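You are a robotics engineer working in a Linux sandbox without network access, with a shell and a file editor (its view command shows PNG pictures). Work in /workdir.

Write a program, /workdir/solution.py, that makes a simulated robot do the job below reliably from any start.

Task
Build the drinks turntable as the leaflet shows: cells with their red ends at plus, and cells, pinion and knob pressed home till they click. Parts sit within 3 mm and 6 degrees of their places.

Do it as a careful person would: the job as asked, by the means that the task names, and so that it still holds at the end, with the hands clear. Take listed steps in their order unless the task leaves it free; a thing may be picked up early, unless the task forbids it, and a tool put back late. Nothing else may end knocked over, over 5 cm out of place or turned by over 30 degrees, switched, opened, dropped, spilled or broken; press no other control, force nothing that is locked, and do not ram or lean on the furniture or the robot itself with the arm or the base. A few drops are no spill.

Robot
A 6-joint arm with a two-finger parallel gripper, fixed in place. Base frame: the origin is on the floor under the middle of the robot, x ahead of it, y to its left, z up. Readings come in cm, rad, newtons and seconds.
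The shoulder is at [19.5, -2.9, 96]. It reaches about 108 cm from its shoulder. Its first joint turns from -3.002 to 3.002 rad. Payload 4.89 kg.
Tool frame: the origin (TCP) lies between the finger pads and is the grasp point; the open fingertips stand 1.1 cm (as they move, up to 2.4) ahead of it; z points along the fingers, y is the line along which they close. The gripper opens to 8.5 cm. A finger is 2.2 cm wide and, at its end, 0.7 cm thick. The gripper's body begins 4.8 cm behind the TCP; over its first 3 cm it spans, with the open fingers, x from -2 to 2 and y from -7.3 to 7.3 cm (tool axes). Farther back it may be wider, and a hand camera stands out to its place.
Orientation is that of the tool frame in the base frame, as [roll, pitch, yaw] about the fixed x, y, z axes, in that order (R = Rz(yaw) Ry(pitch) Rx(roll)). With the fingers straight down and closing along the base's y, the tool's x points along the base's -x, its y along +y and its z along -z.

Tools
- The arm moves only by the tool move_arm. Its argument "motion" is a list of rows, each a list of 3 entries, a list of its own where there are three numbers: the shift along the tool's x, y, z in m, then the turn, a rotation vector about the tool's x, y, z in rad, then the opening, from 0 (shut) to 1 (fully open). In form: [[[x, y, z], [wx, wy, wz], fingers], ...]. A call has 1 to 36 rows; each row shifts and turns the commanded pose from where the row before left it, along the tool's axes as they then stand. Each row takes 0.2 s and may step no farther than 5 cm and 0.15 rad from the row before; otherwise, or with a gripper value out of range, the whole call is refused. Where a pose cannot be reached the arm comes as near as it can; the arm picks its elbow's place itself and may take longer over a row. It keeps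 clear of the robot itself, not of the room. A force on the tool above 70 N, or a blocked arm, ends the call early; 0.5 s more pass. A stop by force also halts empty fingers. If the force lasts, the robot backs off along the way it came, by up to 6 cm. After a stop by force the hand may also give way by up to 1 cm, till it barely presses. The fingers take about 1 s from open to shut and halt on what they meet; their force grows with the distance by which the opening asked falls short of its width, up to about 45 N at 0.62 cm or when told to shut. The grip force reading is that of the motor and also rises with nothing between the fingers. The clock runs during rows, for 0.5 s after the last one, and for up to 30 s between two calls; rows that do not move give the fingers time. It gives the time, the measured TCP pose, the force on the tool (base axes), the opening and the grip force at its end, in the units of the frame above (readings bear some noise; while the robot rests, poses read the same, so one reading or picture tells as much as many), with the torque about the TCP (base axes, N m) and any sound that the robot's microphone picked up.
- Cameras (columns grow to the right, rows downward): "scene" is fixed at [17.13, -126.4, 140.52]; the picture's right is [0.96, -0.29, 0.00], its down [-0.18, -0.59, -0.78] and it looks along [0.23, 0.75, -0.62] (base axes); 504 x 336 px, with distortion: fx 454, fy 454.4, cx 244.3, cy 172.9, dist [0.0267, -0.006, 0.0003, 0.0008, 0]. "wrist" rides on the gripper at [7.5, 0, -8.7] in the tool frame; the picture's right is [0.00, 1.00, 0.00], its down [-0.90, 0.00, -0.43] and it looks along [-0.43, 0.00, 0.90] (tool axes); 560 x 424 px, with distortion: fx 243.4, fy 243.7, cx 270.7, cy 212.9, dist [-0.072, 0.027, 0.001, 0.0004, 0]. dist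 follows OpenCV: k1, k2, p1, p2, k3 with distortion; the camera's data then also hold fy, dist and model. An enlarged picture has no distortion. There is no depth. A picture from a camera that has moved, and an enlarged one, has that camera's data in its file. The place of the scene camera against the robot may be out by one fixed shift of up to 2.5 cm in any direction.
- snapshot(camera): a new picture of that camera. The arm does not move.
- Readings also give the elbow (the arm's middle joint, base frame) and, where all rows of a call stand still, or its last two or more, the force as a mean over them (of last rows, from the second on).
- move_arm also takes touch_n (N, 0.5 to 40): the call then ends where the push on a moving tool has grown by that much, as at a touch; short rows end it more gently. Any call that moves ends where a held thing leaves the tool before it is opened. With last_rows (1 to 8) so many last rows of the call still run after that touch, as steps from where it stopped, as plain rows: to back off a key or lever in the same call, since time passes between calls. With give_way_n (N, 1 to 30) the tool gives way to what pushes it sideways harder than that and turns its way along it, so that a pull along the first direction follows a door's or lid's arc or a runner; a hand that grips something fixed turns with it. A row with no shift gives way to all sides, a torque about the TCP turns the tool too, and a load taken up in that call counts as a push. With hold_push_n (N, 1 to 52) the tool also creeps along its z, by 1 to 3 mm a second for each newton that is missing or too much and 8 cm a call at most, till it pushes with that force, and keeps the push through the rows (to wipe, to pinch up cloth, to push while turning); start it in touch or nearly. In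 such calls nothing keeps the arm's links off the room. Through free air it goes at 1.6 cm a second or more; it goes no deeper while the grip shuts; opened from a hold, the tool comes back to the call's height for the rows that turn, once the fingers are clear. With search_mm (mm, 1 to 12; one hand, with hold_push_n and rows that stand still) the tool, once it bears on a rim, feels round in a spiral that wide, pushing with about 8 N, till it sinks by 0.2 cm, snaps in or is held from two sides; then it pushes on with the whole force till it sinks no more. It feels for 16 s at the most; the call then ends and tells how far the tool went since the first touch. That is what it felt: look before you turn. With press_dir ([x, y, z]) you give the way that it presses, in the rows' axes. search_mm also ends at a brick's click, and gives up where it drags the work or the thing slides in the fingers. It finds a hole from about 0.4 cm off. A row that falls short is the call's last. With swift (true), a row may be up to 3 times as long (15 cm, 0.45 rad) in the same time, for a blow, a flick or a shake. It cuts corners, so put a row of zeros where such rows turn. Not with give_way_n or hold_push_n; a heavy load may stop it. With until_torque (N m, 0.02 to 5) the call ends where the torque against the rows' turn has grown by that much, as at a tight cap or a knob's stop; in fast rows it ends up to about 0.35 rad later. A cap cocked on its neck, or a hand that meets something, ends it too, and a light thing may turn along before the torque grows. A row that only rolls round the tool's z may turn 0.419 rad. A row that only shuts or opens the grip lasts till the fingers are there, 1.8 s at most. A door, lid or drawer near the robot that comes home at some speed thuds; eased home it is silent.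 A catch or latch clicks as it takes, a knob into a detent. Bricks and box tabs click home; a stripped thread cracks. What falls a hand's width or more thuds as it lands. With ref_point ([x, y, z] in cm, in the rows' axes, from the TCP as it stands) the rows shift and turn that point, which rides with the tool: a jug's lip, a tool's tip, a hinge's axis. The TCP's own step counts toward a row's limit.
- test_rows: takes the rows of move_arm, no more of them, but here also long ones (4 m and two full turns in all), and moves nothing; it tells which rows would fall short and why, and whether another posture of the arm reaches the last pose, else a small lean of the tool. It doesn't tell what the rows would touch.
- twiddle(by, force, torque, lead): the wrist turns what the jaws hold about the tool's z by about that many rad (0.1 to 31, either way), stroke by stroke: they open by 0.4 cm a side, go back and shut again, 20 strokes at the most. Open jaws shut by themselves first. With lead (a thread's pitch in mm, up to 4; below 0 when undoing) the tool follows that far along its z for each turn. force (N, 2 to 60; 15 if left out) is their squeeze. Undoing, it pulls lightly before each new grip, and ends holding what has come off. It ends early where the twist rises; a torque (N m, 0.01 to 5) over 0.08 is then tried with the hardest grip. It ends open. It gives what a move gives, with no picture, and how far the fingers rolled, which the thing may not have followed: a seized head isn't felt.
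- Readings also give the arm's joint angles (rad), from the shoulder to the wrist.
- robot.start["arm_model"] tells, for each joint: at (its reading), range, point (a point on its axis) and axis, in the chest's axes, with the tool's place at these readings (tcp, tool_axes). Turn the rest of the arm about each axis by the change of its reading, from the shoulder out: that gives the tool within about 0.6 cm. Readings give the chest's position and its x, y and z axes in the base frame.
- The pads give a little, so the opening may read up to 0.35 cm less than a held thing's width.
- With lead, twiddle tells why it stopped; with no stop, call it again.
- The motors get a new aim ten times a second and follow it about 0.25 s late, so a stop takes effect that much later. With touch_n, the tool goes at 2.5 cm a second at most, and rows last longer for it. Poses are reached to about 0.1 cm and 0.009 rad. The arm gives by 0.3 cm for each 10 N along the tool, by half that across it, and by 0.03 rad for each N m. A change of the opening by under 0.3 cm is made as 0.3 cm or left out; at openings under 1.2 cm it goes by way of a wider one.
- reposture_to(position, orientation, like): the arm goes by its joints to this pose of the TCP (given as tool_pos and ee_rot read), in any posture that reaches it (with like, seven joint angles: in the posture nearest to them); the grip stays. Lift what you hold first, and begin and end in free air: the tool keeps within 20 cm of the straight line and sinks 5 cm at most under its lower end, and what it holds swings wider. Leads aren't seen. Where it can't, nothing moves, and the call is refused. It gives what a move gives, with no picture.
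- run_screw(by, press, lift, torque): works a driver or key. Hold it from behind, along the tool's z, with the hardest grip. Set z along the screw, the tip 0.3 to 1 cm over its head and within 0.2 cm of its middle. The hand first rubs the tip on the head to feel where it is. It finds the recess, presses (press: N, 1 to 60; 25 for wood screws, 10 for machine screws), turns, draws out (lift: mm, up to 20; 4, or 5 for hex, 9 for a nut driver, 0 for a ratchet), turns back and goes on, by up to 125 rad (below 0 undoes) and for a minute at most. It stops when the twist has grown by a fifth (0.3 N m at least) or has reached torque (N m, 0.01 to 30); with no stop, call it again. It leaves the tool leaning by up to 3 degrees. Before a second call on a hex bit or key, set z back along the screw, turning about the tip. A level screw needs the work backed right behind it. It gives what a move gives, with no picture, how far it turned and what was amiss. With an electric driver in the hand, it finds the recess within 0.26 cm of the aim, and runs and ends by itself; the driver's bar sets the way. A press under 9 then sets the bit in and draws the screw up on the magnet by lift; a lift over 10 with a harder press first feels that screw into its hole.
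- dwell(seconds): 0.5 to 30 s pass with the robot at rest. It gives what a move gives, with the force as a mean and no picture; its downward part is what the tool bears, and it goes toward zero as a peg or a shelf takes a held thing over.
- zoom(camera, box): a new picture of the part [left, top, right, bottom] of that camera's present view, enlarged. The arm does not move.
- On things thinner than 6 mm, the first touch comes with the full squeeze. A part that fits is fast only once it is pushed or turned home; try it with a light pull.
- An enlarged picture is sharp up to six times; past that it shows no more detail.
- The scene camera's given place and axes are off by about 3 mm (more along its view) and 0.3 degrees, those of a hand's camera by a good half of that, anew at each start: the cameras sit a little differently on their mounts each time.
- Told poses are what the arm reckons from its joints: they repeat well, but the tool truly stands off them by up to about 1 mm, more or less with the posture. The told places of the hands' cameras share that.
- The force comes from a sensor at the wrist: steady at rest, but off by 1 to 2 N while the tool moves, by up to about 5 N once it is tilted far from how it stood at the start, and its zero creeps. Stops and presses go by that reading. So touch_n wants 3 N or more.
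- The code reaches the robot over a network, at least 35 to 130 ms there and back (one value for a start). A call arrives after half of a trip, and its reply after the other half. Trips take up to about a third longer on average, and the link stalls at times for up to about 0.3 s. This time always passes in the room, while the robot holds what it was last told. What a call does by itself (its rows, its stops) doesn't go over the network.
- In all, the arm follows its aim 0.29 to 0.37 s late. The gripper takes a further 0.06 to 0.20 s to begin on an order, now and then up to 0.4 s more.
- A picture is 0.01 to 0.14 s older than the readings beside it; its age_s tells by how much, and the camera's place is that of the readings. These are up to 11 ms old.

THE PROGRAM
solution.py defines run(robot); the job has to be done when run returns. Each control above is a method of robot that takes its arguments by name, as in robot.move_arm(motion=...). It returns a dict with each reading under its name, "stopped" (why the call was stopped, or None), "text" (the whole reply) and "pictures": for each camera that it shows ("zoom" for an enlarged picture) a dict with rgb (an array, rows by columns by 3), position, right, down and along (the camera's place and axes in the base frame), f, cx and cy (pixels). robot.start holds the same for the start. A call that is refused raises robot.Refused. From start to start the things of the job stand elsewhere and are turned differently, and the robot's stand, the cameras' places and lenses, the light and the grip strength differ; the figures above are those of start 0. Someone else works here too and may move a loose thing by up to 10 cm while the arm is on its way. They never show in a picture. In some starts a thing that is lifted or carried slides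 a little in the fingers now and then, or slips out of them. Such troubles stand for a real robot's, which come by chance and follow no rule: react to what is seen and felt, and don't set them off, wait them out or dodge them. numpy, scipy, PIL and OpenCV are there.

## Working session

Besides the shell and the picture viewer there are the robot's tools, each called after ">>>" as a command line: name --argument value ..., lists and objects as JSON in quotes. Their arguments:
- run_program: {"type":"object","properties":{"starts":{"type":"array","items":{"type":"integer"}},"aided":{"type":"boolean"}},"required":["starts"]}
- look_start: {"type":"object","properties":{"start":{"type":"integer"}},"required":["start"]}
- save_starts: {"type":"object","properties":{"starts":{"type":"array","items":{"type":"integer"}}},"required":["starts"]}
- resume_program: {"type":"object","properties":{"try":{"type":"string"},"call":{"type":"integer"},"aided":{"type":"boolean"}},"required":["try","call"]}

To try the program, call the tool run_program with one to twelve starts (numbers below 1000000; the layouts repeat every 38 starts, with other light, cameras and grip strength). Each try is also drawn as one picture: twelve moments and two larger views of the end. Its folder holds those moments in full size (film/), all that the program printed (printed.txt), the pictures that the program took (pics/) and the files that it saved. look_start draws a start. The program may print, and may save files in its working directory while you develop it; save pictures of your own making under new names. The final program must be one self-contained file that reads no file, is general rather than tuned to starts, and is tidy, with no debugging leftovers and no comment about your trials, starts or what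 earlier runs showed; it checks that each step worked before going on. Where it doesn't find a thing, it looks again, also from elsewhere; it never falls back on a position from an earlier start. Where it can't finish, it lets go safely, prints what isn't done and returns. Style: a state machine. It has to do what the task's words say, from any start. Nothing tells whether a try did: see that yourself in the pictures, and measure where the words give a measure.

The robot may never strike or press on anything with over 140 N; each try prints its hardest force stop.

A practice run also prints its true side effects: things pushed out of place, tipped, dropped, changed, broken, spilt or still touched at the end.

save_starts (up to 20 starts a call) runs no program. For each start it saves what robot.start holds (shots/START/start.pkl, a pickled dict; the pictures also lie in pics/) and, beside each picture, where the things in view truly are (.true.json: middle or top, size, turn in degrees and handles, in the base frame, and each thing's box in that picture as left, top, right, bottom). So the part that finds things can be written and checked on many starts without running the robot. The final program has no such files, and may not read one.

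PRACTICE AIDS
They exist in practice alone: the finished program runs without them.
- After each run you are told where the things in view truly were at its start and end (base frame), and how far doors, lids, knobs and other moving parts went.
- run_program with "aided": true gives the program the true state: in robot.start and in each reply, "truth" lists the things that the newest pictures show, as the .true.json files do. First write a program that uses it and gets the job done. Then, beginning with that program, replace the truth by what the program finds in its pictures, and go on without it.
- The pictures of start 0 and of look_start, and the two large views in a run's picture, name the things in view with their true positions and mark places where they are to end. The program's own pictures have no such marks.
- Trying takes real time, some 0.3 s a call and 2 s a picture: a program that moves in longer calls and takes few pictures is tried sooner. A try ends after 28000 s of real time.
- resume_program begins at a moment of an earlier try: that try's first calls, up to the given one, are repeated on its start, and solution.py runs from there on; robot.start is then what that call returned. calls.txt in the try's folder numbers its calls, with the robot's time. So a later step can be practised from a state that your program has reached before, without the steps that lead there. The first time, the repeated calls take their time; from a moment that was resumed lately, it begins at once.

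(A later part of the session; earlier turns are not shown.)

```bash
cd /workdir; cat mkcore.sh; cat src/head.py src/a_geometry.py src/b_arm.py
```

```text
cd /workdir; python3 - <<'P'
import glob
open('core.py','w').write('\n\n'.join(open(f).read().strip('\n')+'\n' for f in ['src/head.py']+sorted(glob.glob('src/[a-y]_*.py'))))
P
"""Builds the drinks turntable in the leaflet's order: cells, gears, rollers, platter, knob.

The hand's camera finds the base and the parts and fits their outlines. Each part is measured
again in the fingers, lowered into its seat by feel, pressed till it clicks where it has to,
and checked by sight before the next one. Builder, at the end, is the state machine.
"""
import copy
import enum
import functools
import itertools
from dataclasses import dataclass

import cv2
import numpy as np
from scipy.ndimage import maximum_filter1d, uniform_filter1d
from scipy.optimize import least_squares
from scipy.spatial import KDTree
from scipy.spatial.transform import Rotation


class Setback(Exception):
    """A step did not work out. The message tells what was seen or felt."""
# ---------------------------------------------------------------- geometry (cm, rad)

UP = np.array([0.0, 0.0, 1.0])


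def unit(v):
    v = np.asarray(v, float)
    return v / np.linalg.norm(v, axis=-1, keepdims=True)


def wrap(angle):
    return (angle + np.pi) % (2 * np.pi) - np.pi


def level(heading):
    """The horizontal unit vector of a heading."""
    return np.array([np.cos(heading), np.sin(heading), 0.0])


def heading_of(v):
    return float(np.arctan2(v[1], v[0]))


def turn(rotvec):
    return Rotation.from_rotvec(rotvec).as_matrix()


def rotvec_of(matrix):
    return Rotation.from_matrix(matrix).as_rotvec()


def angle_between(a, b):
    return float(np.arctan2(np.linalg.norm(np.cross(a, b)), np.dot(a, b)))


def swing(a, b):
    """The rotation vector of the shortest turn that takes direction a to direction b."""
    axis = np.cross(a, b)
    if np.linalg.norm(axis) < 1e-9:
        return np.zeros(3) if np.dot(a, b) > 0 else np.pi * across(a)[0]
    return unit(axis) * angle_between(a, b)


def across(axis):
    """Two unit vectors that make a right-handed frame with the axis."""
    e1 = unit(np.cross(np.eye(3)[np.argmin(np.abs(axis))], axis))
    return e1, np.cross(axis, e1)


def flat_distance(a, b):
    return float(np.hypot(a[0] - b[0], a[1] - b[1]))


def headings(count):
    return np.arange(count) * 2 * np.pi / count


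def hand_down(heading, pitch=0.0):
    """Tool axes with the fingers down and the camera towards the heading.

    A positive pitch leans the fingertips towards the camera's side.
    """
    x = level(heading)
    return np.column_stack([x, np.cross(-UP, x), -UP]) @ turn([0, pitch, 0])


class Pose:
    """A place p with axes R (its columns)."""

    def __init__(self, p, R=None):
        self.p = np.array(p, float)
        self.R = np.eye(3) if R is None else np.array(R, float)

    def __call__(self, points):
        return np.asarray(points, float) @ self.R.T + self.p

    def __matmul__(self, other):
        return Pose(self(other.p), self.R @ other.R)

    def inverse(self):
        return Pose(-self.R.T @ self.p, self.R.T)

    def shifted(self, shift):
        return Pose(self.p + shift, self.R)

    def turned(self, rotvec, pivot):
        rotation = turn(rotvec)
        return Pose(pivot + rotation @ (self.p - pivot), rotation @ self.R)

    def towards(self, other, share):
        return Pose(self.p + share * (other.p - self.p), self.R @ turn(share * rotvec_of(self.R.T @ other.R)))

    def angle_to(self, other):
        return float(np.linalg.norm(rotvec_of(self.R.T @ other.R)))

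    def at_height(self, z):
        return Pose([self.p[0], self.p[1], z], self.R)

    @property
    def axis(self):
        return self.R[:, 2]

    @property
    def heading(self):
        return heading_of(self.R[:, 0])


def along_axis(p, axis):
    """A pose whose z lies along the axis."""
    return Pose(p, turn(swing(UP, unit(axis))))
# ---------------------------------------------------------------- the arm

FULL_OPENING = 8.5
FINGER_HALF_WIDTH = 1.1
LEAST_STRETCH = 23.0
MOST_BACK_LEAN = 0.24


def tip_reach(opening):
    """How far the fingertips stand ahead of the TCP at this opening."""
    return float(np.interp(opening, [0, 1.2, 2.4, 3.5, 5.0, 7.0, 8.5],
                           [2.41, 2.44, 2.39, 2.30, 2.09, 1.63, 1.08]))


def hand_boxes(opening):
    """The low and the high corners, in tool axes, of boxes round the gripper and its fingers."""
    tip, gap = tip_reach(opening), opening / 2
    boxes = [([-3.8, -7.3, -16], [3.8, 7.3, -7.8]), ([-2, -7.3, -7.8], [2, 7.3, -4.8])]
    for x, inner, outer, front, back in ((FINGER_HALF_WIDTH + 0.03, -0.01, 0.8, 0.03, -3.9),
                                         (0.8, 0.7, 1.7, -0.9, -3.9), (2, 0.3, 3.2, -3.7, -7.4)):
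        for side in (1, -1):
            y = sorted([side * (gap + inner), side * (gap + outer)])
            boxes.append(([-x, y[0], tip + back], [x, y[1], tip + front]))
    return np.array(boxes, float)


class Kinematics:
    """Tells which tool poses the arm can take with its wrist pointing down."""

    def __init__(self, start):
        model = start['arm_model']
        point, axis = np.array(model['point']), np.array(model['axis'])
        tool_z = np.array(model['tool_axes'][2])

        def in_plane(v):
            return np.linalg.norm(v - axis[1] * (v @ axis[1]))

        upper_arm, self.forearm = in_plane(point[3] - point[1]), in_plane(point[4] - point[3])
        self.origin = point[0] + start['chest position']
        self.span = upper_arm + self.forearm
        self.rearmost_elbow = upper_arm * np.array([-np.sin(MOST_BACK_LEAN), np.cos(MOST_BACK_LEAN)])
        self.side = (point[5] - point[0]) @ axis[1]
        self.wrist = abs((point[6] - point[5]) @ axis[5])
        self.hand = (np.array(model['tcp']) - point[5]) @ tool_z
        self.roll_limit = model['range'][6][1]

    def solve(self, pose):
        """How far the wrist could still go (in, out), the heading of the arm's plane, the last joint's angle."""
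        centre = pose.p - self.hand * pose.axis - self.origin
        radius = max(np.hypot(*centre[:2]), self.side + 1)
        plane = heading_of(centre) - np.arcsin(self.side / radius)
        inward = unit(np.cross(level(plane + np.pi / 2), pose.axis))
        wrist = np.array([level(plane), UP]) @ (centre + self.wrist * inward)
        stretch, from_elbow = np.linalg.norm([wrist, wrist - self.rearmost_elbow], axis=1)
        x = pose.R[:, 0]
        roll = np.arctan2(np.cross(inward, x) @ pose.axis, inward @ x)
        return (min(stretch - LEAST_STRETCH, from_elbow - self.forearm), self.span - stretch), plane, roll

    def can_reach(self, pose, spare=1.0):
        leeway, _, roll = self.solve(pose)
        return min(leeway) > spare and abs(roll) < self.roll_limit - spare / 4

    def towards_robot(self, point):
        """The heading at which the last joint stands in the middle of its range."""
        return self.solve(Pose(point, hand_down(0)))[1] + np.pi

    def leaned(self, pose, pivot, spare):
        """The pose, leaned about the pivot just enough for the arm to stretch to it."""
        (inward, outward), plane, _ = self.solve(pose)
        axis = level(plane + np.pi / 2) * np.sign(outward - inward)
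        for lean in np.arange(0, 0.9, 0.01):
            tried = pose.turned(lean * axis, pivot)
            if min(self.solve(tried)[0]) > spare:
                break
        return tried

    def split(self, pose):
        """A tool's axes as a lean and a heading that is unwrapped like the last joint."""
        lean = swing(-UP, pose.axis)
        heading = heading_of(turn(-lean) @ pose.R[:, 0])
        _, plane, roll = self.solve(pose)
        middle = plane + np.pi - roll
        return lean, middle + wrap(heading - middle)

    def line(self, start, goal, step=4.0):
        """Poses on the straight line from start to goal that the arm can take."""
        lean0, heading0 = self.split(start)
        lean1, heading1 = self.split(goal)
        angle = abs(heading1 - heading0) + np.linalg.norm(lean1 - lean0)
        count = int(np.ceil(max(np.linalg.norm(goal.p - start.p), 30 * angle, 1e-6) / step))
        poses = [Pose(start.p + t * (goal.p - start.p),
                      turn(lean0 + t * (lean1 - lean0)) @ hand_down(heading0 + t * (heading1 - heading0)))
                 for t in np.arange(1, count + 1) / count]
        return [self.leaned(pose, pose.p, 0.5) for pose in poses]


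class Arm:
    """Moves the tool to poses in the base frame and keeps the latest readings.

    aim is the pose that the robot was last told to take, width the opening asked of it.
    bumps counts the moves that ran into something.
    """

    def __init__(self, robot):
        self.robot = robot
        self.kinematics = Kinematics(robot.start)
        self.reading = robot.start
        self.aim = self.pose
        self.width = FULL_OPENING
        self.clicks = 0
        self.bumps = 0

    @property
    def pose(self):
        axes = Rotation.from_euler('xyz', self.reading['ee_rot']).as_matrix()
        return Pose(self.reading['tool_pos'], axes)

    @property
    def force(self):
        return np.array(self.reading['contact_force'], float)

    @property
    def opening(self):
        return self.reading['opening']

    def follow(self, poses, touch=None):
        """Sends the poses as rows. Tells whether the tool was held up, as by a touch of so many newtons."""
        if not all(self.kinematics.can_reach(pose, 0.1) for pose in poses):
            raise Setback('the way leads out of the arm\'s reach')
        way = [self.aim]
        for pose in poses:
            last = way[-1]
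            count = 1 + int(max(np.linalg.norm(pose.p - last.p) / 4.9, last.angle_to(pose) / 0.145))
            way += [last.towards(pose, k / count) for k in range(1, count + 1)]
        fingers = float(np.clip(self.width / FULL_OPENING, 0, 1))
        for first in range(0, len(way) - 1, 36):
            part = way[first:first + 37]
            steps = [a.inverse() @ b for a, b in zip(part, part[1:])]
            rows = [[(s.p / 100).tolist(), rotvec_of(s.R).tolist(), fingers] for s in steps]
            self.reading = self.robot.move_arm(motion=rows, **({'touch_n': touch} if touch else {}))
            self.aim = part[-1]
            self.clicks += sum(line.startswith('heard') and ('snap' in line or 'click' in line)
                               for line in self.reading['text'].splitlines())
            give = 1 + 0.07 * np.linalg.norm(self.force)
            astray = np.linalg.norm(self.pose.p - self.aim.p) > give or self.pose.angle_to(self.aim) > 0.05 * give
            if self.reading['stopped'] or astray:
                self.aim = self.pose
                if 'left the tool' in self.reading['text']:
                    raise Setback('it has slipped out of the fingers')
                return True
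        return False

    def move(self, *goals, step=4.0):
        """Moves through free air and comes to rest; after a bump, always slowly and by touch."""
        poses = [self.aim]
        for goal in goals:
            poses += self.kinematics.line(poses[-1], goal, step)
        if self.follow(poses[1:] + [poses[-1]] * 2, 20 if self.bumps else None):
            self.bumps += bool(self.reading['stopped'])
            reached = np.argmin([np.linalg.norm(pose.p - self.pose.p) + 20 * pose.angle_to(self.pose) for pose in poses])
            self.follow([poses[max(reached - 1, 0)]] * 2)
            raise Setback('the hand was held up on its way')
        self.aim = self.aim.towards(self.pose, 0.3)

    def rise(self, height, step=1.5):
        self.move(self.aim.shifted(height * UP), step=step)

    def nudge(self, shift, spin=(0, 0, 0)):
        if self.follow([Pose(self.aim.p + shift, turn(spin) @ self.aim.R)] * 2):
            raise Setback('the hand did not get where it was sent')

    def close_in(self, goal, start, stop):
        """Comes down from start to stop cm over the goal, steering out what the joints lag by."""
        for turn_no, height in enumerate([*np.linspace(start, stop, 4), stop, stop, stop]):
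            miss = goal.p + height * UP - self.pose.p
            if turn_no >= 4 and np.hypot(*miss[:2]) < 0.06:
                break
            self.nudge(miss * [0.8, 0.8, 1], 0.5 * rotvec_of(goal.R @ self.pose.R.T))

    def feel_down(self, depth, touch=4.0):
        """Goes down slowly by depth or till the tool meets something; tells whether it did."""
        count = int(depth / 0.22) + 1
        return self.follow([self.aim.shifted(-depth * k / count * UP) for k in range(1, count + 1)], touch)

    def set_fingers(self, width):
        self.width = width
        self.follow([self.aim] * 2)

    def push_down(self, floor, limit):
        """Lowers the tool in small steps, giving way to side forces, till it pushes with limit(gap).

        floor: the tool's height with the part home. Returns the gap that is left to it.
        """
        zero = self.force
        for _ in range(60):
            gap, push = self.pose.p[2] - floor, self.force - zero
            if abs(push).max() > 2: log('   gap %.2f' % gap, push.round(1), self.clicks)
            if push[2] > limit(gap) or gap < -0.35:
                break
            side = np.sign(push[:2]) * np.maximum(np.abs(push[:2]) - 1, 0)
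            self.nudge(np.r_[np.clip(0.012 * side, -0.06, 0.06), -0.18 if push[2] < 14 else -0.25])
        if push[2] > 3:
            self.nudge((self.pose.p[2] - self.aim.p[2]) * UP)
        return gap
```

```bash
cd /workdir; cat src/m_builder.py src/k_pilot.py
```

```text
# ---------------------------------------------------------------- the job

FEELING_FORCE = 6.0
FIRM_FORCE = 14.0
GRIPPED_FORCE = 25.0
PRESSING_FORCE = 55.0
MOST_SETBACKS = 24
MOST_BUMPS = 4


class State(enum.Enum):
    FIND_BASE = enum.auto()
    CALIBRATE = enum.auto()
    SURVEY = enum.auto()
    FIND_PART = enum.auto()
    INSPECT = enum.auto()
    GRASP = enum.auto()
    CARRY = enum.auto()
    INSERT = enum.auto()
    PRESS = enum.auto()
    CHECK = enum.auto()
    SET_DOWN = enum.auto()
    RECOVER = enum.auto()
    GIVE_UP = enum.auto()
    FINISH = enum.auto()
    DONE = enum.auto()


class Builder:
    """The state machine. Each state is a method that returns the next state.

    A Setback, or a call that the robot refuses, leads to RECOVER from any state.
    """

    def __init__(self, robot):
        self.robot = robot
        self.arm = Arm(robot)
        self.bench = Bench()
        self.pilot = Pilot(self.arm, Eyes(robot, self.arm), self.bench)
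        self.lookout = Lookout(robot, self.pilot)
        self.calibrated = False
        self.inspected = False
        self.surveys = 0
        self.grip = None
        self.fit_to_seat = False

    def run(self):
        state = State.FIND_BASE
        while state is not State.DONE:
            log('state', state.name)
            try:
                state = getattr(self, state.name.lower())()
            except (Setback, self.robot.Refused) as trouble:
                state = self.retry(State.RECOVER, trouble)
        missing = [step.kind.name for step in self.bench.steps if step.seen is None]
        print('Not fitted: ' + ', '.join(missing) if missing else 'The turntable is built.')

    def retry(self, state, why):
        """Counts a setback and gives the state in which to try again, unless there have been too many."""
        print(f'{self.kind.name}: {why}')
        self.step.setbacks += 1
        if self.arm.bumps > MOST_BUMPS:
            self.step.setbacks = max(self.step.setbacks, MOST_SETBACKS + 1)
        if self.step.setbacks <= MOST_SETBACKS:
            return state
        return State.GIVE_UP if self.step.setbacks <= MOST_SETBACKS + 3 else State.DONE

    @property
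    def step(self):
        """The first step of the leaflet that is not done."""
        return next((step for step in self.bench.steps if step.seen is None), self.bench.steps[-1])

    @property
    def kind(self):
        return self.step.kind

    @property
    def seat(self):
        return self.bench.base @ self.step.seat

    # ------------------------------------------------------------ finding

    def find_base(self):
        if not self.lookout.find_base():
            return self.retry(State.FIND_BASE, 'the base is nowhere to be seen')
        return State.CHECK if self.calibrated else State.CALIBRATE

    def calibrate(self):
        self.calibrated = self.lookout.calibrate()
        return State.SURVEY if self.calibrated else self.retry(State.FIND_BASE, 'the views of the base disagree')

    def survey(self):
        self.surveys += 1
        self.lookout.survey(self.surveys - 1)
        return State.FIND_PART

    def find_part(self):
        """Looks at one likely spot after another. One that keeps giving trouble yields to the others."""
        bench, swivel = self.bench, (0, 1.2, -1.2)[self.step.setbacks // 2 % 3]
        if bench.target and self.step.setbacks % 5 == 4:
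            bench.tried.append(bench.target)
        for _ in range(8):
            spot = bench.next_spot(self.kind)
            if spot is None:
                break
            bench.tried.append(spot)
            likely = spot.score > 0.6
            if not bench.is_surveyed(spot.middle):
                self.lookout.look_round(spot.middle, swivel / 2)
                bench.tried.remove(spot)
            elif self.lookout.identify(spot, swivel):
                bench.tried.remove(spot)
                deck_shows = not bench.on_base(bench.target.middle, PLATTER_SHAPE.radius - 1)
                return State.INSPECT if self.kind is PLATTER and deck_shows else State.GRASP
            elif likely:
                self.lookout.look_round(spot.middle, swivel / 2)
        return self.retry(State.SURVEY, 'it is not where it was looked for')

    def inspect(self):
        """Looks at all the fitted parts once more before the platter covers them."""
        steps = self.bench.fitted
        pictures = self.lookout.seat_views(steps)
        if pictures is None:
            return self.retry(State.FIND_BASE, 'the base is not where it was')
        for step, views in zip(steps, pictures):
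            pose = pose_at_seat(step, views)
            if pose is None or not step.fits(pose):
                step.seen, step.clicked, self.bench.astray = None, False, True
        self.inspected = self.kind is PLATTER
        return State.GRASP if self.inspected else self.retry(State.CHECK, 'it has left its seat')

    # ------------------------------------------------------------ fitting

    def grasp(self):
        arm, bench, kind = self.arm, self.bench, self.kind
        grasp = self.pilot.grasp_for_seat(self.seat) if kind is not PLATTER or self.inspected else None
        self.fit_to_seat, self.inspected = grasp is not None, False
        self.grip = grasp = grasp or self.pilot.grasp_for_table()
        if grasp is None:
            bench.tried.append(bench.target)
            return self.retry(State.FIND_PART, 'there is no room or reach to take it')
        arm.width = grasp.opening
        self.pilot.travel(grasp.tool.shifted(3 * UP))
        rough = bench.target.pose
        if not self.lookout.measure_from_above():
            return self.retry(State.FIND_PART, 'it no longer lies where it was seen')
        part = bench.target.pose
        self.take(grasp.tool.turned(swing(rough.axis, part.axis), rough.p).shifted(part.p - rough.p))
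        return State.CARRY if self.fit_to_seat else self.retry(State.SET_DOWN, 'it has to be laid down anew')

    def take(self, tool):
        """Feels down to the tool pose, shuts the fingers on the target and lifts it a little."""
        arm, bench, kind = self.arm, self.bench, self.kind
        on_floor = kind is PLATTER
        arm.close_in(tool, 2.9, 2.0)
        touched = arm.feel_down(arm.pose.p[2] - tool.p[2] + 0.5 * on_floor)
        log('down', touched, (arm.pose.p - tool.p).round(2))
        if touched and arm.pose.p[2] > tool.p[2] + (0.3 if self.fit_to_seat else 0.55):
            raise Setback('the fingers met something on their way down')
        if touched:
            arm.nudge((-0.1 if on_floor else 0.12) * UP)
        arm.set_fingers(0)
        log('grip', arm.opening, arm.reading['grip_force'])
        if not self.grip.holds(arm.opening):
            raise Setback(f'the fingers shut to {arm.opening:.1f} cm')
        bench.held = kind.held_by(arm.pose, bench.target.pose)
        if not bench.on_base(bench.target.middle, kind.shape.radius):
            bench.free.append((bench.ground(bench.target.middle), kind.shape.size))
        arm.rise(1.5, step=0.3)

    def carry(self):
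        if self.kind is PLATTER:
            self.lookout.measure_in_hand()
        for looked_again in (False, True):
            _, place = self.pilot.best_place(self.kind, self.bench.held, self.seat, self.arm.aim)
            if place is None:
                return self.retry(State.SET_DOWN, 'there is no room or reach to seat it as it is held')
            self.pilot.travel(place.shifted((self.kind.entry + self.kind.hover) * UP))
            if self.kind is PLATTER or self.lookout.confirm_base(self.step) or looked_again:
                return State.INSERT
            if not self.lookout.sight_base():
                break
        return self.retry(State.SET_DOWN, 'the base is not where it was')

    def insert(self):
        """Lowers the part by feel; where it is stopped short, tries again a little to the side."""
        arm, bench, step, kind = self.arm, self.bench, self.step, self.kind
        self.lookout.measure_in_hand()
        place = kind.aligned(arm.aim.R, bench.held, self.seat)
        if np.isinf(self.pilot.strain(bench.things(), Hand(kind.width + 0.5), place, 0)):
            return self.retry(State.SET_DOWN, 'it has slid too far in the fingers')
        mate = bench.steps[bench.steps.index(step) - 1]
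        if kind.shape.teeth and mate.kind.shape.teeth:
            spin = meshing_turn(kind.shape, place @ bench.held, mate.kind.shape, bench.base @ mate.seen)
            place = place.turned(spin * UP, self.seat.p)
        arm.move(place.shifted((kind.entry + 0.9) * UP), step=1)
        clicks = arm.clicks

        def limit(gap):
            if gap > kind.catch or not kind.clicks:
                return FEELING_FORCE
            return FIRM_FORCE if arm.clicks > clicks else GRIPPED_FORCE

        for number, shift in enumerate([np.zeros(3)] + [0.13 * level(heading) for heading in headings(5)]):
            spin = 0.05 * number if kind.shape.teeth else 0
            arm.close_in(place.turned(spin * UP, self.seat.p).shifted(shift), kind.entry + 0.75, kind.entry + 0.15)
            log('entry', (arm.pose.p - place.p).round(2), place.axis.round(2))
            gap = arm.push_down(place.p[2], limit)
            log('inserted' if gap < kind.catch else '!! blocked', round(gap, 2), arm.clicks > clicks)
            if gap < kind.catch:
                step.clicked = arm.clicks > clicks
                self.let_go(0.8)
                return State.PRESS if kind.clicks and not step.clicked else State.CHECK
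        raise Setback(f'it stops {gap:.1f} cm above its seat')

    def let_go(self, room):
        self.arm.set_fingers(max(self.grip.width + room, 1.3))
        self.bench.note_let_go(self.arm.pose)
        self.arm.rise(3)

    def press(self):
        """Presses the part home with the shut fingertips."""
        arm, kind = self.arm, self.kind
        height = kind.shape.radius if isinstance(kind, Lying) else kind.shape.top
        tool = self.pilot.best_press(self.seat.p + height * UP)
        if tool is None:
            return self.retry(State.FIND_PART, 'there is no room or reach to press it')
        arm.width = 0
        self.pilot.travel(tool.shifted(2.5 * UP))
        arm.set_fingers(0)
        arm.close_in(tool, 2.0, kind.catch + 0.3)
        clicks = arm.clicks
        gap = arm.push_down(tool.p[2], lambda _: FIRM_FORCE if arm.clicks > clicks else PRESSING_FORCE)
        self.step.clicked = arm.clicks > clicks or abs(gap) < 0.2
        log('pressed', round(gap, 2), arm.clicks > clicks)
        arm.rise(3)
        return State.CHECK

    def check(self):
        """Looks whether the part of this step sits in its seat."""
        bench, step = self.bench, self.step
        pictures = self.lookout.seat_views([step])
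        if pictures is None:
            return self.retry(State.FIND_BASE, 'the base is not where it was')
        pose = pose_at_seat(step, pictures[0])
        if pose and step.fits(pose) and (step.clicked or not step.kind.clicks):
            bench.note_fitted(step, pose)
            return State.FINISH if len(bench.fitted) == len(bench.steps) else State.FIND_PART
        if pose and step.kind.clicks and step.fits(pose, step.kind.catch) and step.setbacks % 4 < 3:
            return self.retry(State.PRESS, 'it has not clicked home')
        step.clicked = False
        return self.retry(State.FIND_PART, 'it is not in its seat')

    # ------------------------------------------------------------ setbacks and the end

    def set_down(self):
        """Lays the held part on the table, to take it afresh."""
        arm, bench = self.arm, self.bench
        rest = self.pilot.best_rest() if self.step.setbacks <= MOST_SETBACKS + 1 else None
        if rest:
            self.pilot.travel(rest.shifted(2.5 * UP))
        log('set down', rest and (rest.p.round(1), rest.axis.round(2)))
        arm.feel_down(arm.pose.p[2] - self.pilot.hand().hang(arm.pose.R) - bench.table + 0.5)
        self.let_go(1.3)
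        if self.step.setbacks > MOST_SETBACKS:
            return State.FINISH
        if bench.on_base(bench.target.middle):
            return State.CHECK
        return State.FIND_PART if self.lookout.sight_base() else State.FIND_BASE

    def free_hand(self):
        """Finds out whether the fingers still hold the part, opens them if not, and backs off."""
        arm, bench = self.arm, self.bench
        arm.set_fingers(arm.width)
        if bench.held is not None and not self.grip.holds(arm.opening):
            bench.note_let_go(arm.pose)
        if bench.held is None:
            arm.set_fingers(max(arm.opening + 0.8, 1.3))
        arm.rise(2 if bench.held else 3.5)

    def recover(self):
        self.free_hand()
        target = self.bench.target
        if self.bench.held is not None:
            again = self.fit_to_seat and self.kind is not PLATTER and self.step.setbacks % 3 > 0
            return State.CARRY if again else State.SET_DOWN
        if not self.calibrated:
            return State.FIND_BASE
        return State.CHECK if target and self.bench.on_base(target.middle) else State.FIND_PART

    def give_up(self):
        self.free_hand()
        return State.FINISH if self.bench.held is None else State.SET_DOWN

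    def finish(self):
        self.arm.move(self.arm.aim.at_height(max(self.arm.aim.p[2], self.bench.table + 25)))
        return State.DONE


def run(robot):
    Builder(robot).run()
# ---------------------------------------------------------------- choosing where the hand goes

CARRY_HEIGHT = 6.0


def least(options):
    """Of (cost, choice) pairs the cheapest; (inf, None) where none will do."""
    return min((option for option in options if option[0] < np.inf), key=lambda option: option[0],
               default=(np.inf, None))


class Pilot:
    """Chooses grasps and places, and takes the hand there clear of what is on the table."""

    def __init__(self, arm, eyes, bench):
        self.arm, self.eyes, self.bench = arm, eyes, bench
        self.kinematics = arm.kinematics

    def hand(self):
        """The hand as it is now, or as wide as it is about to be."""
        if self.bench.held is None:
            return Hand(max(self.arm.opening, self.arm.width))
        return Hand(self.arm.opening, (self.bench.target.kind.shape, self.bench.held))

    def travel(self, goal):
        """Goes up, across and down to the goal, as high as it takes to keep clear."""
        start, hand, things = self.arm.aim, self.hand(), self.bench.things()
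        hang = max(hand.hang(start.R), hand.hang(goal.R))
        for z in max(start.p[2], goal.p[2], self.bench.table + CARRY_HEIGHT + hang) + np.arange(0, 30, 1.5):
            way = self.kinematics.line(start.at_height(z), goal.at_height(z), 3)
            if all(hand.clearance(things, pose) > 0.8 for pose in way):
                break
        pace = self.bench.target.kind.pace if hand.load else 4.0
        self.arm.move(start.at_height(z), goal.at_height(z), goal, step=pace)

    def look_from(self, target, distance, swivel=0.0, slant=0.0, aside=FREE_SIGHT):
        """Brings the camera to see the target, from the asked side or the nearest one with room."""
        if self.bench.held is None:
            self.arm.width = FULL_OPENING
        hand, things = self.hand(), self.bench.things()
        for farther, round_by in itertools.product((0, 5, 10, 20), (0, 0.7, -0.7, 1.4, -1.4)):
            pose = self.eyes.viewpoint(target, distance + farther, swivel + round_by, slant, aside)
            if self.kinematics.can_reach(pose) and hand.clearance(things, pose) > 1.5:
                return self.travel(pose)
        raise Setback('there is no room to look from')

    def strain(self, things, hand, tool, height):
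        """How awkward a tool pose is that the hand comes down to from a height; inf if it won't do."""
        if not (self.kinematics.can_reach(tool) and self.kinematics.can_reach(tool.shifted(height * UP), 0.6)):
            return np.inf
        lean = angle_between(tool.axis, -UP)
        room = min(hand.clearance(things, tool.shifted(z * UP)) for z in ((0, 1.2, 2.4) if lean > 0.25 else (0,)))
        roll = self.kinematics.solve(tool)[2]
        return np.inf if room < 0 else 2 * max(0.0, 1 - room / 0.6) ** 2 + 6 * lean + 0.03 * roll ** 2

    def turning(self, start, goal):
        return abs(self.kinematics.split(goal)[1] - self.kinematics.split(start)[1])

    def best_place(self, kind, held, seat, start):
        """The least awkward tool pose (strain, pose) that seats a part held so, coming from start."""
        hand, things = Hand(kind.width + 0.8), self.bench.things()
        return least((self.strain(things, hand, place, kind.entry + 1)
                      + 0.2 / kind.pace * self.turning(start, place), place) for place in kind.places(held, seat))

    def easiest(self, grasps, sequel):
        """The grasp on the target with the least strain, counting what its sequel costs; or None."""
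        kind, things = self.bench.target.kind, self.bench.things()
        ground = self.bench.target.pose(kind.shape.points)[:, 2].min()
        hands, options = functools.cache(Hand), []
        for grasp, room in itertools.product(grasps, kind.rooms):
            grasp = Grasp(grasp.tool, grasp.width, room)
            hand = hands(grasp.opening)
            if grasp.tool.p[2] - hand.hang(grasp.tool.R) > ground:
                options.append((self.strain(things, hand, grasp.tool, 0) + 0.3 * (room < 1), grasp))
        best = (np.inf, None)
        for strain, grasp in sorted(options, key=lambda option: option[0]):
            if strain >= best[0] - 0.1:
                break
            held = kind.held_by(grasp.tool, self.bench.target.pose)
            best = least([best, (strain + sequel(grasp, held), grasp)])
        log('grasp', round(best[0], 2), best[1] and (best[1].tool.p.round(1), best[1].tool.axis.round(2), best[1].opening))
        return best[1]

    def grasp_for_seat(self, seat):
        """The grasp with which the target is both taken and seated most easily, or None."""
        kind = self.bench.target.kind
        return self.easiest(kind.grasps(self.bench.target.pose),
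                            lambda grasp, held: self.best_place(kind, held, seat, grasp.tool)[0])

    def grasp_for_table(self):
        """A grasp with which the target can at least be laid down better than it lies, or None."""
        kind, part = self.bench.target.kind, self.bench.target.pose

        def misfit(grasp, held):
            axes = kind.laying_axes(held, Hand(grasp.opening), 0)
            return np.inf if axes is None else 12 * max(0.0, kind.misfit(axes @ held.axis) - 0.25)

        return self.easiest(itertools.chain(kind.grasps(part), kind.rough_grasps(part)), misfit)

    def best_rest(self):
        """A tool pose that lays the held part on a free place near the base, or None. Uses that place up."""
        bench, kind, held = self.bench, self.bench.target.kind, self.bench.held
        hand, things = Hand(self.arm.opening + 1.3), bench.things()
        load = self.hand()
        attitudes = [kind.laying_axes(held, hand, heading) for heading in headings(12)]

        def appeal(place):
            point, room = place
            return min(room - kind.shape.size, 5) - 0.06 * flat_distance(point, self.arm.aim.p)

        def is_handy(place):
            inward = self.kinematics.towards_robot(place[0])
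            upright = Pose(place[0] + kind.shape.radius * level(inward) + 4 * UP, hand_down(inward))
            return self.kinematics.can_reach(upright, 3) and not bench.is_shut_off(place[0])

        bench.free = sorted(filter(is_handy, bench.free), key=appeal)
        for index, (point, _) in list(enumerate(bench.free))[:-13:-1]:
            tools = []
            for axes in (axes for axes in attitudes if axes is not None):
                middle, points = axes @ held(kind.shape.middle), held(kind.shape.points) @ axes.T
                tools.append(Pose(point - [middle[0], middle[1], points[:, 2].min()], axes))
            _, tool = least((self.strain(things, hand, tool, 3) + 0.1 * self.turning(self.arm.aim, tool), tool)
                            for tool in tools if load.clearance(things, tool) > 0.5)
            if tool:
                del bench.free[index]
                return tool
        return None

    def best_press(self, top):
        """The tool pose that sets the shut fingertips on a point, or None."""
        hand, things = Hand(0), self.bench.things()
        tools = [pinch(top, hand_down(heading, pitch), 0).tool
                 for heading, pitch in itertools.product(headings(24), LEANS)]
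        return least((self.strain(things, hand, tool, 3) + 0.1 * self.turning(self.arm.aim, tool), tool)
                     for tool in tools)[1]
```

```bash
cd /workdir; cat src/l_lookout.py src/j_bench.py
```

```text
# ---------------------------------------------------------------- finding and measuring by sight

GOOD_FIT = 0.55
SURE_FIT = 0.7
CLOSE_FIT = 0.8
SURVEY_RADIUS = 46.0


def fit_loose(views, kind, guesses):
    """The best fit of a loose part near one of the guesses. With two views its tilt is fitted too."""
    shape, single = kind.shape, len(views) == 1
    slid = (pose for pose in slide_outline(views[0], shape.plain_outline, guesses, 1.0)
            if kind.right_way_round(views[0], pose))
    if single:
        starts = list(itertools.islice(slid, 3))
        starts += [fit_shape(views, shape, pose, SHIFTING, 0.25).pose for pose in starts[:1]]
        fits = [fit_shape(views, shape, pose, STANDING, 0.25) for pose in starts]
    else:
        fits = [kind.fit_tilted(views, pose) for pose in itertools.islice(slid, 7)]
    fits = sorted((fit for fit in fits if fit.count), key=lambda fit: -fit.support)[:len(views)]
    fits = [refit_shape(views, shape, fit, STANDING if single else tilting(fit.pose)) for fit in fits]
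    return best_fit(fit for fit in fits if kind.right_way_round(views[0], fit.pose))


class Lookout:
    """Takes the hand's camera to the base and the parts and keeps the bench up to date."""

    def __init__(self, robot, pilot):
        self.robot, self.pilot = robot, pilot
        self.arm, self.eyes, self.bench = pilot.arm, pilot.eyes, pilot.bench
        self.target_view = None

    # ------------------------------------------------------------ the base

    def sight_marks(self, swivel=0.0, slant=0.0):
        """Looks at the deck and renews the base's pose. Gives the view, or None without the marks."""
        base = self.bench.base
        self.pilot.look_from(base.p, 23, swivel, slant)
        view = self.eyes.enlarged(base.p, 7.8)
        fit = fit_marks(view, base)
        log('marks', round(fit.support, 2), fit.count, (fit.pose.p - base.p).round(2))
        if fit.support < 0.6 or fit.count < 50:
            return None
        self.bench.base = fit.pose
        return view

    def sight_tab(self):
        """Renews the base's pose from its tab. Tells whether it was seen."""
        tab = self.bench.base(KNOB_SEAT)
        self.pilot.look_from(tab, 24, aside=0.05)
        fit = fit_tab(self.eyes.enlarged(tab, 4.5), self.bench.base)
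        if fit.support > 0.6:
            self.bench.base = fit.pose
        return fit.support > 0.6

    def sight_base(self):
        """Renews the base's pose from what of it should show. Tells whether it was seen."""
        bench = self.bench
        if not bench.wanted(PLATTER):
            return self.sight_tab()
        maybe_covered = bench.astray and bench.target is not None and bench.target.kind is PLATTER
        return self.sight_marks() is not None or (maybe_covered and self.sight_tab())

    def outlines_of_base(self, place, distance, slant=0.0):
        """Looks at a place and gives the poses near it in which the base's outline shows."""
        self.pilot.look_from(place, distance, slant=slant)
        view = self.eyes.whole()
        for rough in base_candidates(view, grid(place, 22, 0.4).reshape(-1, 3), 0.4)[:2]:
            fit = fit_outline([view], base_silhouette, rough, SLIDING, [6, 4, 2, 2])
            log('outline', fit.pose.p.round(1), round(fit.support, 2))
            if fit.support > 0.4:
                yield fit.pose

    def base_guesses(self):
        """Where the base was, then where it shows from afar: the scene camera's way first, then all round."""
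        if self.bench.base is not None:
            yield self.bench.base.p
        origin = self.arm.kinematics.origin * [1, 1, 0] + (self.bench.table + DECK_HEIGHT) * UP
        middle = heading_of(np.array(self.robot.start['tool_pos']) - origin)
        centres = grid(origin, 100, 1.0).reshape(-1, 3)
        distances = np.linalg.norm(centres - origin, axis=1)
        centres = centres[(np.abs(distances - 72) < 28) & ((centres - origin) @ level(middle) > 0.3 * distances)]
        scene = View(self.robot.snapshot(camera='scene')['pictures']['scene'])
        bearings = [heading_of(pose.p - origin) for pose in base_candidates(scene, centres, 1.0)[:2]]
        for bearing in bearings + [middle + offset for offset in (0, 0.45, -0.45, 0.9, -0.9)]:
            if abs(wrap(bearing)) < 1.6:
                yield from (pose.p for pose in self.outlines_of_base(origin + 75 * level(bearing), 48, 0.4))

    def find_base(self):
        """Looks in one place after another till the base is seen. Tells whether it was."""
        bench = self.bench
        for guess in self.base_guesses():
            for pose in self.outlines_of_base(guess, 40):
                known, bench.base = bench.base, pose
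                if self.sight_base():
                    return True
                bench.base = known
        return False

    def calibrate(self):
        """Learns the camera's true seat from views of the deck. Tells whether they agree."""
        sightings = []
        for swivel, slant in ((0, 0), (0, 0.5), (2.1, 0), (-2.1, 0), (0, -0.25)):
            view = self.sight_marks(swivel, slant)
            if view is None:
                return False
            sightings.append((view, self.bench.base))
        self.bench.base, miss = self.eyes.calibrate(sightings)
        log('calibrated', self.bench.base.p.round(2), np.degrees(self.bench.base.heading).round(1), self.eyes.seat.p.round(2), round(miss, 2))
        return miss < 1.0

    def confirm_base(self, step):
        """With a part over its seat, sharpens the base's pose. Tells whether it is where it was."""
        base = self.bench.base
        if step.kind is KNOB:
            view = self.eyes.enlarged(base(step.seat.p) + UP, 2.0)
            fit = refit_knob_shaft(view, base)
        else:
            view = self.eyes.enlarged(base(step.seat.p), 8.0)
            fit = refit_marks(view, base)
        log('confirm', (fit.pose.p - base.p).round(3), round(fit.support, 2), fit.count)
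        keep('confirm', step.kind.name, view, fit.pose)
        if fit.support > SURE_FIT:
            self.bench.base = fit.pose
        return fit.support > SURE_FIT

    # ------------------------------------------------------------ the loose parts

    def station(self, place, swivel):
        """Takes three pictures from high over a place, to see what stands up there. Gives two of them."""
        inward = self.arm.kinematics.towards_robot(place) + swivel
        views = []
        for shift in (np.zeros(3), 5 * level(inward + np.pi / 2), 5 * level(inward)):
            self.pilot.look_from(place + shift, 45, swivel, aside=0.25)
            views.append(self.eyes.whole())
        self.bench.stations.append((place, views[0], raised_points(views[0], views[1:], self.bench.table)))
        return views[:2]

    def survey(self, attempt):
        """Maps the table round the base; each attempt looks from elsewhere and farther out."""
        bench = self.bench
        centre = bench.base.p - DECK_HEIGHT * UP
        inward = level(self.arm.kinematics.towards_robot(centre))
        bench.stations, bench.tried = [], []
        views = [view for along in np.array([-15, 2, 19]) + 9 * (attempt % 2)
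                 for view in self.station(centre + along * inward, (0, 0.5, -0.5)[attempt % 3])]
        bench.note_fixtures()
        bench.note_free_places(bench.note_parts(views, centre, SURVEY_RADIUS + 4 * min(attempt, 4)))
        log('survey', len(bench.leaflets), len(bench.free), [(s.kind.name, round(s.score, 2)) for s in bench.loose if s.score > 0.45])
        keep('survey', '', views, [s[2] for s in bench.stations], bench.base)

    def look_round(self, point, swivel):
        """Maps the table round a point."""
        place = np.r_[point[:2], self.bench.table]
        views = self.station(place, swivel)
        self.bench.note_fixtures()
        self.bench.note_parts(views, place, 24)
        log('round', place.round(1), [(l.frame.p[:2].round(1).tolist(), round(np.degrees(l.frame.heading))) for l in self.bench.leaflets], [(s.kind.name, round(s.score, 2)) for s in self.bench.loose if s.score > 0.45])
        keep('round', '', views, self.bench.stations[-1][2], self.bench.base, self.bench.fixtures)

    def identify(self, spot, swivel):
        """Looks closely at a spot. Makes the part there the target and tells whether there is one."""
        bench, kind, shape = self.bench, spot.kind, spot.kind.shape
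        distance = max(21, 3.1 * shape.radius)
        self.pilot.look_from(spot.middle, distance, swivel, aside=0.1)
        bench.note_parts([self.eyes.whole()], spot.middle, shape.size + 15)
        anew = [other for other in bench.spots_of(kind) if other is not spot and other.is_at(spot, 2.0)]
        spot = next(iter(anew), spot)
        ground = bench.ground(spot.middle)
        views = [self.eyes.enlarged(spot.middle, shape.size + 1.3)]
        fit = fit_loose(views, kind, kind.guesses(ground))
        log('identify', kind.name, spot.middle.round(1), round(spot.score, 2), len(anew), fit.pose and fit.pose.p.round(2), round(fit.support, 2), fit.count)
        if fit.support < SURE_FIT and (anew or fit.support >= GOOD_FIT):
            self.pilot.look_from(spot.middle, distance, swivel, slant=0.45, aside=0.1)
            views.append(self.eyes.enlarged(spot.middle, shape.size + 1.3))
            fit = fit_loose(views, kind, kind.odd_guesses(ground))
            log('!! odd', kind.name, fit.pose and (fit.pose.p.round(2), fit.pose.axis.round(2)), round(fit.support, 2), fit.count)
        keep('identify', kind.name, views, fit.pose, ground)
        if fit.support < GOOD_FIT or bench.is_fitted(kind, fit.pose(shape.middle)):
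            return False
        if fit.support < CLOSE_FIT and (kind.misfit(fit.pose.axis) > 0.2 or bench.on_base(spot.middle)):
            return False
        sight = fit.pose.p - views[0].camera.p
        sunk = max(0.0, bench.table - fit.pose(shape.points)[:, 2].min())
        bench.note_target(Spot(kind, fit.pose.shifted(sunk * sight / sight[2]), 1.0))
        self.target_view = views[0]
        return True

    def measure_from_above(self):
        """With the open fingers over the target, sharpens its pose. Tells whether it is still there."""
        spot = self.bench.target
        shape, rough = spot.kind.shape, spot.pose
        view = self.eyes.whole() if spot.kind is PLATTER else self.eyes.enlarged(spot.middle, shape.size + 0.8)
        turns = across(rough.axis) if angle_between(rough.axis, UP) > 0.001 else []
        guess = rough.towards(fit_shape([view], shape, rough, freedoms(np.eye(3)[:2], turns), 0.35).pose, 0.5)
        views, free = [self.target_view, view], freedoms(np.eye(3), turns)
        sight = unit(self.target_view.camera.p - rough.p)
        fit = fit_shape(views, shape, guess, free, 0.3)
        for lift in (0, -0.25, 0.25, -0.5, 0.5):
            if fit.support < 0.85:
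                fit = best_fit([fit, fit_shape(views, shape, rough.shifted(lift * sight), free, 0.15)])
        last = fit_shape([view], shape, fit.pose, SHIFTING, 0.1)
        log('hover', last.pose.p.round(2), round(last.support, 2), fit.pose.p.round(2), fit.pose.axis.round(3), round(fit.support, 2))
        keep('hover', spot.kind.name, [self.target_view, view], fit.pose)
        if fit.support < GOOD_FIT or last.support < 0.45:
            return False
        spot.pose = fit.pose
        return True

    def measure_in_hand(self):
        """Renews the part's pose in the fingers, in which it may have slid."""
        kind, held = self.bench.target.kind, self.bench.held
        middle = (self.arm.pose @ held)(kind.shape.middle)
        view = self.eyes.whole() if kind is PLATTER else self.eyes.enlarged(middle, kind.shape.size + 0.6)
        expected, (_, y, z) = view.tool @ held, view.tool.R.T
        fit = Fit(expected, 0.0, 0)
        for pitch, slide in itertools.product((0, 0.15, -0.15, 0.3, -0.3), (0, 0.3, 0.6, -0.3)):
            guess = expected.turned(pitch * y, kind.pads(view.tool)).shifted(slide * z)
            fit = best_fit([fit, kind.fit_in_hand(view, guess)])
            if fit.support > SURE_FIT:
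                break
        log('in hand', (view.tool.inverse() @ fit.pose).p.round(3), (view.tool.inverse() @ fit.pose).axis.round(3), 'was', held.p.round(3), round(fit.support, 2), fit.count)
        keep('hand', kind.name, view, fit.pose, expected)
        if fit.support < 0.45:
            raise Setback('it does not show in the fingers as it should')
        self.bench.held = view.tool.inverse() @ fit.pose

    # ------------------------------------------------------------ the fitted parts

    def seat_view(self, step, base):
        """A picture of a step's seat, with its poses in the base's frame."""
        shape = step.kind.shape
        return self.eyes.enlarged(base(step.seat(shape.middle)), shape.size + 0.6).seen_from(base)

    def seat_views(self, steps):
        """For each of the steps, pictures of its seat; None where the deck is not where it was."""
        bench, kind = self.bench, steps[0].kind
        if kind in (PLATTER, KNOB):
            self.sight_tab()
            middle = bench.base(steps[0].seat(kind.shape.middle))
            self.pilot.look_from(middle, max(23, 3.2 * kind.shape.radius), aside=0.1)
            return [[self.seat_view(steps[0], bench.base)]]
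        if self.sight_marks() is None:
            return None
        from_above = [self.seat_view(step, bench.base) for step in steps]
        self.pilot.look_from(bench.base.p, 23, slant=0.35)
        fit = refit_marks(self.eyes.enlarged(bench.base.p, 7.8), bench.base)
        log('slanted', (fit.pose.p - bench.base.p).round(2), round(fit.support, 2))
        base = fit.pose if fit.support > 0.4 else bench.base
        return [[view, self.seat_view(step, base)] for step, view in zip(steps, from_above)]


def pose_at_seat(step, views):
    """The pose, in the base's frame, in which the views show a step's part at its seat, or None."""
    kind, free = step.kind, tilting(step.seat)
    lifts = (0, 0.7 * kind.catch) if kind.clicks else (0,)
    starts = [step.seat.shifted(lift * UP) for lift in lifts]
    shifted = best_fit(fit_shape(views, kind.shape, start, SHIFTING_FREELY, 0.25) for start in starts)
    fit = best_fit(fit_shape(views, kind.shape, start, free, slack)
                   for start, slack in ((shifted.pose, 0.15), (starts[-1], 0.25)))
    log('seated', kind.name, fit.pose.p.round(2), 'miss %.2f tilt %.1f' % (np.linalg.norm(fit.pose(kind.shape.middle) - step.seat(kind.shape.middle)), np.degrees(angle_between(fit.pose.axis, step.seat.axis))), round(fit.support, 2), fit.count)
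    keep('seated', kind.name, views, fit.pose, step.seat)
    return fit.pose if fit.support > SURE_FIT and kind.right_way_round(views[0], fit.pose) else None
# ---------------------------------------------------------------- what is known of the table

USUAL_TABLE_HEIGHT = 74.0
FREE_RADIUS = 30.0


@dataclass(eq=False)
class Spot:
    """Where a loose part seems to lie, and how surely."""

    kind: Kind
    pose: Pose
    score: float

    @property
    def middle(self):
        return self.pose(self.kind.shape.middle)

    def is_at(self, other, within):
        return self.kind is other.kind and flat_distance(self.middle, other.middle) < within


class Bench:
    """What is known of the base, the fitted parts, the loose ones and all else on the table.

    target: the spot of the part at hand. held: that part's pose in the fingers, while they hold it.
    tried: spots that were of no use. free: (point, room) of places where a part could be laid down.
    stations: the places that were looked at from high up, each with a view and the raised points seen.
    astray: whether the part at hand may have come to lie on the base.
    """

    def __init__(self):
        self.steps = leaflet_steps()
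        self.base = None
        self.stations = []
        self.leaflets = []
        self.fixtures = np.zeros((0, 4))
        self.loose = []
        self.tried = []
        self.free = []
        self.target = None
        self.held = None
        self.astray = False

    @property
    def table(self):
        return USUAL_TABLE_HEIGHT if self.base is None else self.base.p[2] - DECK_HEIGHT

    @property
    def fitted(self):
        return [step for step in self.steps if step.seen is not None]

    def wanted(self, kind):
        return sum(step.kind is kind and step.seen is None for step in self.steps)

    def on_base(self, points, margin=0.0):
        x, y, _ = np.moveaxis(self.base.inverse()(points), -1, 0)
        on_tab = (np.abs(x) < TAB_HALF_WIDTH + margin) & (-TAB_END - margin < y) & (y < 0)
        return on_tab | (np.hypot(x, y) < DECK_RADIUS + margin)

    def ground(self, points):
        """The points of the table, the base or the fitted platter that lie under these."""
        z = np.where(self.on_base(points), self.base.p[2], self.table)
        for step in self.fitted:
            if step.kind is PLATTER:
                on_mat = np.linalg.norm((points - self.base.p)[..., :2], axis=-1) < DECK_RADIUS
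                z = np.where(on_mat, self.base(step.seat.p)[2] + PLATTER_SHAPE.mat[1], z)
        return np.concatenate([points[..., :2], z[..., None]], axis=-1)

    def hides(self, points, eye):
        """Which of the points the base or a leaflet hides from the eye."""
        share = (self.base.p[2] - points[..., 2:]) / (eye[2] - points[..., 2:])
        behind_base = (share[..., 0] > 0) & self.on_base(points + share * (eye - points))
        return np.any([behind_base] + [leaflet.hides(points, eye) for leaflet in self.leaflets], axis=0)

    def is_fitted(self, kind, middle):
        return any(step.kind is kind and flat_distance(self.base(step.seat.p), middle) < 1.2
                   for step in self.fitted)

    def merit(self, spot):
        """A spot's score, less for one far off or among the colours of the fitted parts."""
        doubt = 0.3 * (self.on_base(spot.middle) and not self.astray)
        return spot.score - doubt - 0.03 * max(0.0, flat_distance(spot.middle, self.base.p) - 34)

    def spots_of(self, kind):
        """The spots of a kind, the likeliest first."""
        return sorted((spot for spot in self.loose if spot.kind is kind and self.merit(spot) > 0.2),
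                      key=self.merit, reverse=True)

    def next_spot(self, kind):
        """Where to look for a part next, or None. One that has fallen on the base comes first."""
        fresh = [spot for spot in self.spots_of(kind) if not any(spot.is_at(old, 1.2) for old in self.tried)]
        fallen = [spot for spot in fresh if self.astray and spot.score > 0.55 and self.on_base(spot.middle)]
        return next(iter(fallen + fresh), None)

    def things(self):
        """Points (x, y, z, margin) on all that the hand should keep clear of, but for its target."""
        things = [self.fixtures]
        if self.base is not None:
            things.append(with_margin(self.base(base_points()), 0))
        things += [with_margin((self.base @ step.seat)(step.kind.shape.points), 0) for step in self.fitted]
        things += [with_margin(spot.pose(kind.shape.points), 0.15) for kind in KINDS
                   for spot in self.spots_of(kind)[:self.wanted(kind)]
                   if spot.score > 0.4 and spot is not self.target]
        return np.vstack(things)

    def is_shut_off(self, point):
        return any(leaflet.shuts_off(point) for leaflet in self.leaflets)

    def is_surveyed(self, point):
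        return any(flat_distance(place, point) < 13 for place, _, _ in self.stations)

    def note_fixtures(self):
        """Works out from the stations what stands up from the table."""
        _, views, raised = zip(*self.stations)
        raised = np.vstack(raised)
        raised = clustered(raised[~self.on_base(raised, 1.0)])
        self.leaflets = [leaflet for leaflet in find_leaflets(raised, self.table, views)
                         if not leaflet.shuts_off(self.base.p)]
        self.loose = [spot for spot in self.loose if not self.is_shut_off(spot.middle)]
        self.fixtures = with_margin(np.vstack([raised] + [leaflet.points() for leaflet in self.leaflets]), 0.8)

    def note_parts(self, views, centre, half):
        """Renews the loose parts known in a square of the table from pictures of it; gives their maps.

        A spot that no longer shows may only be in glare, so its score fades by degrees.
        """
        points = self.ground(grid(centre, half, MAP_STEP))
        maps = [TableMap(view, points, self.hides) for view in views]

        def in_sight(spot):
            i, j = np.round((spot.middle - centre + half)[:2] / MAP_STEP).astype(int)
            border = spot.kind.shape.size / MAP_STEP
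            return border < min(i, j) and max(i, j) < len(points) - border and any(m.seen[i, j] for m in maps)

        found = [Spot(kind, kind.likeliest(ground, views), score) for kind in filter(self.wanted, KINDS)
                 for ground, score in spots(maps, kind.scorer, max(2.2, kind.shape.radius), 0.25)]
        found = [spot for spot in found if in_sight(spot)
                 and not (self.is_fitted(spot.kind, spot.middle) or self.is_shut_off(spot.middle))]
        for spot in filter(in_sight, self.loose):
            spot.score *= 0 if any(spot.is_at(other, 2.0) for other in found) else 0.55
        self.loose = [spot for spot in self.loose if spot.score > 0.2] + found
        return maps

    def note_free_places(self, maps):
        """Finds room on the bare table round the base."""
        points = maps[0].points
        bare = (mean_score(maps, TableMap.plainness) > 0) & ~self.on_base(points, 1.0)
        patches = cv2.connectedComponents(bare.astype(np.uint8), connectivity=4)[1]
        votes = np.bincount(patches[bare & self.on_base(points, 5.0)], minlength=2)
        table = np.pad(patches == max(votes.argmax(), 1), 1).astype(np.uint8)
        room = MAP_STEP * cv2.distanceTransform(table, cv2.DIST_L2, 3)[1:-1, 1:-1]
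        usable = (room > 2.5) & (np.linalg.norm(points - self.base.p, axis=2) < FREE_RADIUS)
        self.free = strongest(points[usable], room[usable], 3, 80)

    def note_target(self, spot):
        self.target = spot
        self.loose = [other for other in self.loose if not other.is_at(spot, 1.4)] + [spot]

    def note_fitted(self, step, pose):
        step.seen = pose
        self.target, self.astray = None, False
        self.loose = [spot for spot in self.loose if not self.is_fitted(spot.kind, spot.middle)]

    def note_let_go(self, tool):
        """The held part has left the tool here: it should lie somewhere below."""
        kind, pose = self.target.kind, tool @ self.held
        self.target.pose = kind.resting(self.ground(pose(kind.shape.middle)), kind.righted(pose.axis))
        self.target.score = 1.0
        self.tried, self.held, self.astray = [], None, True
```

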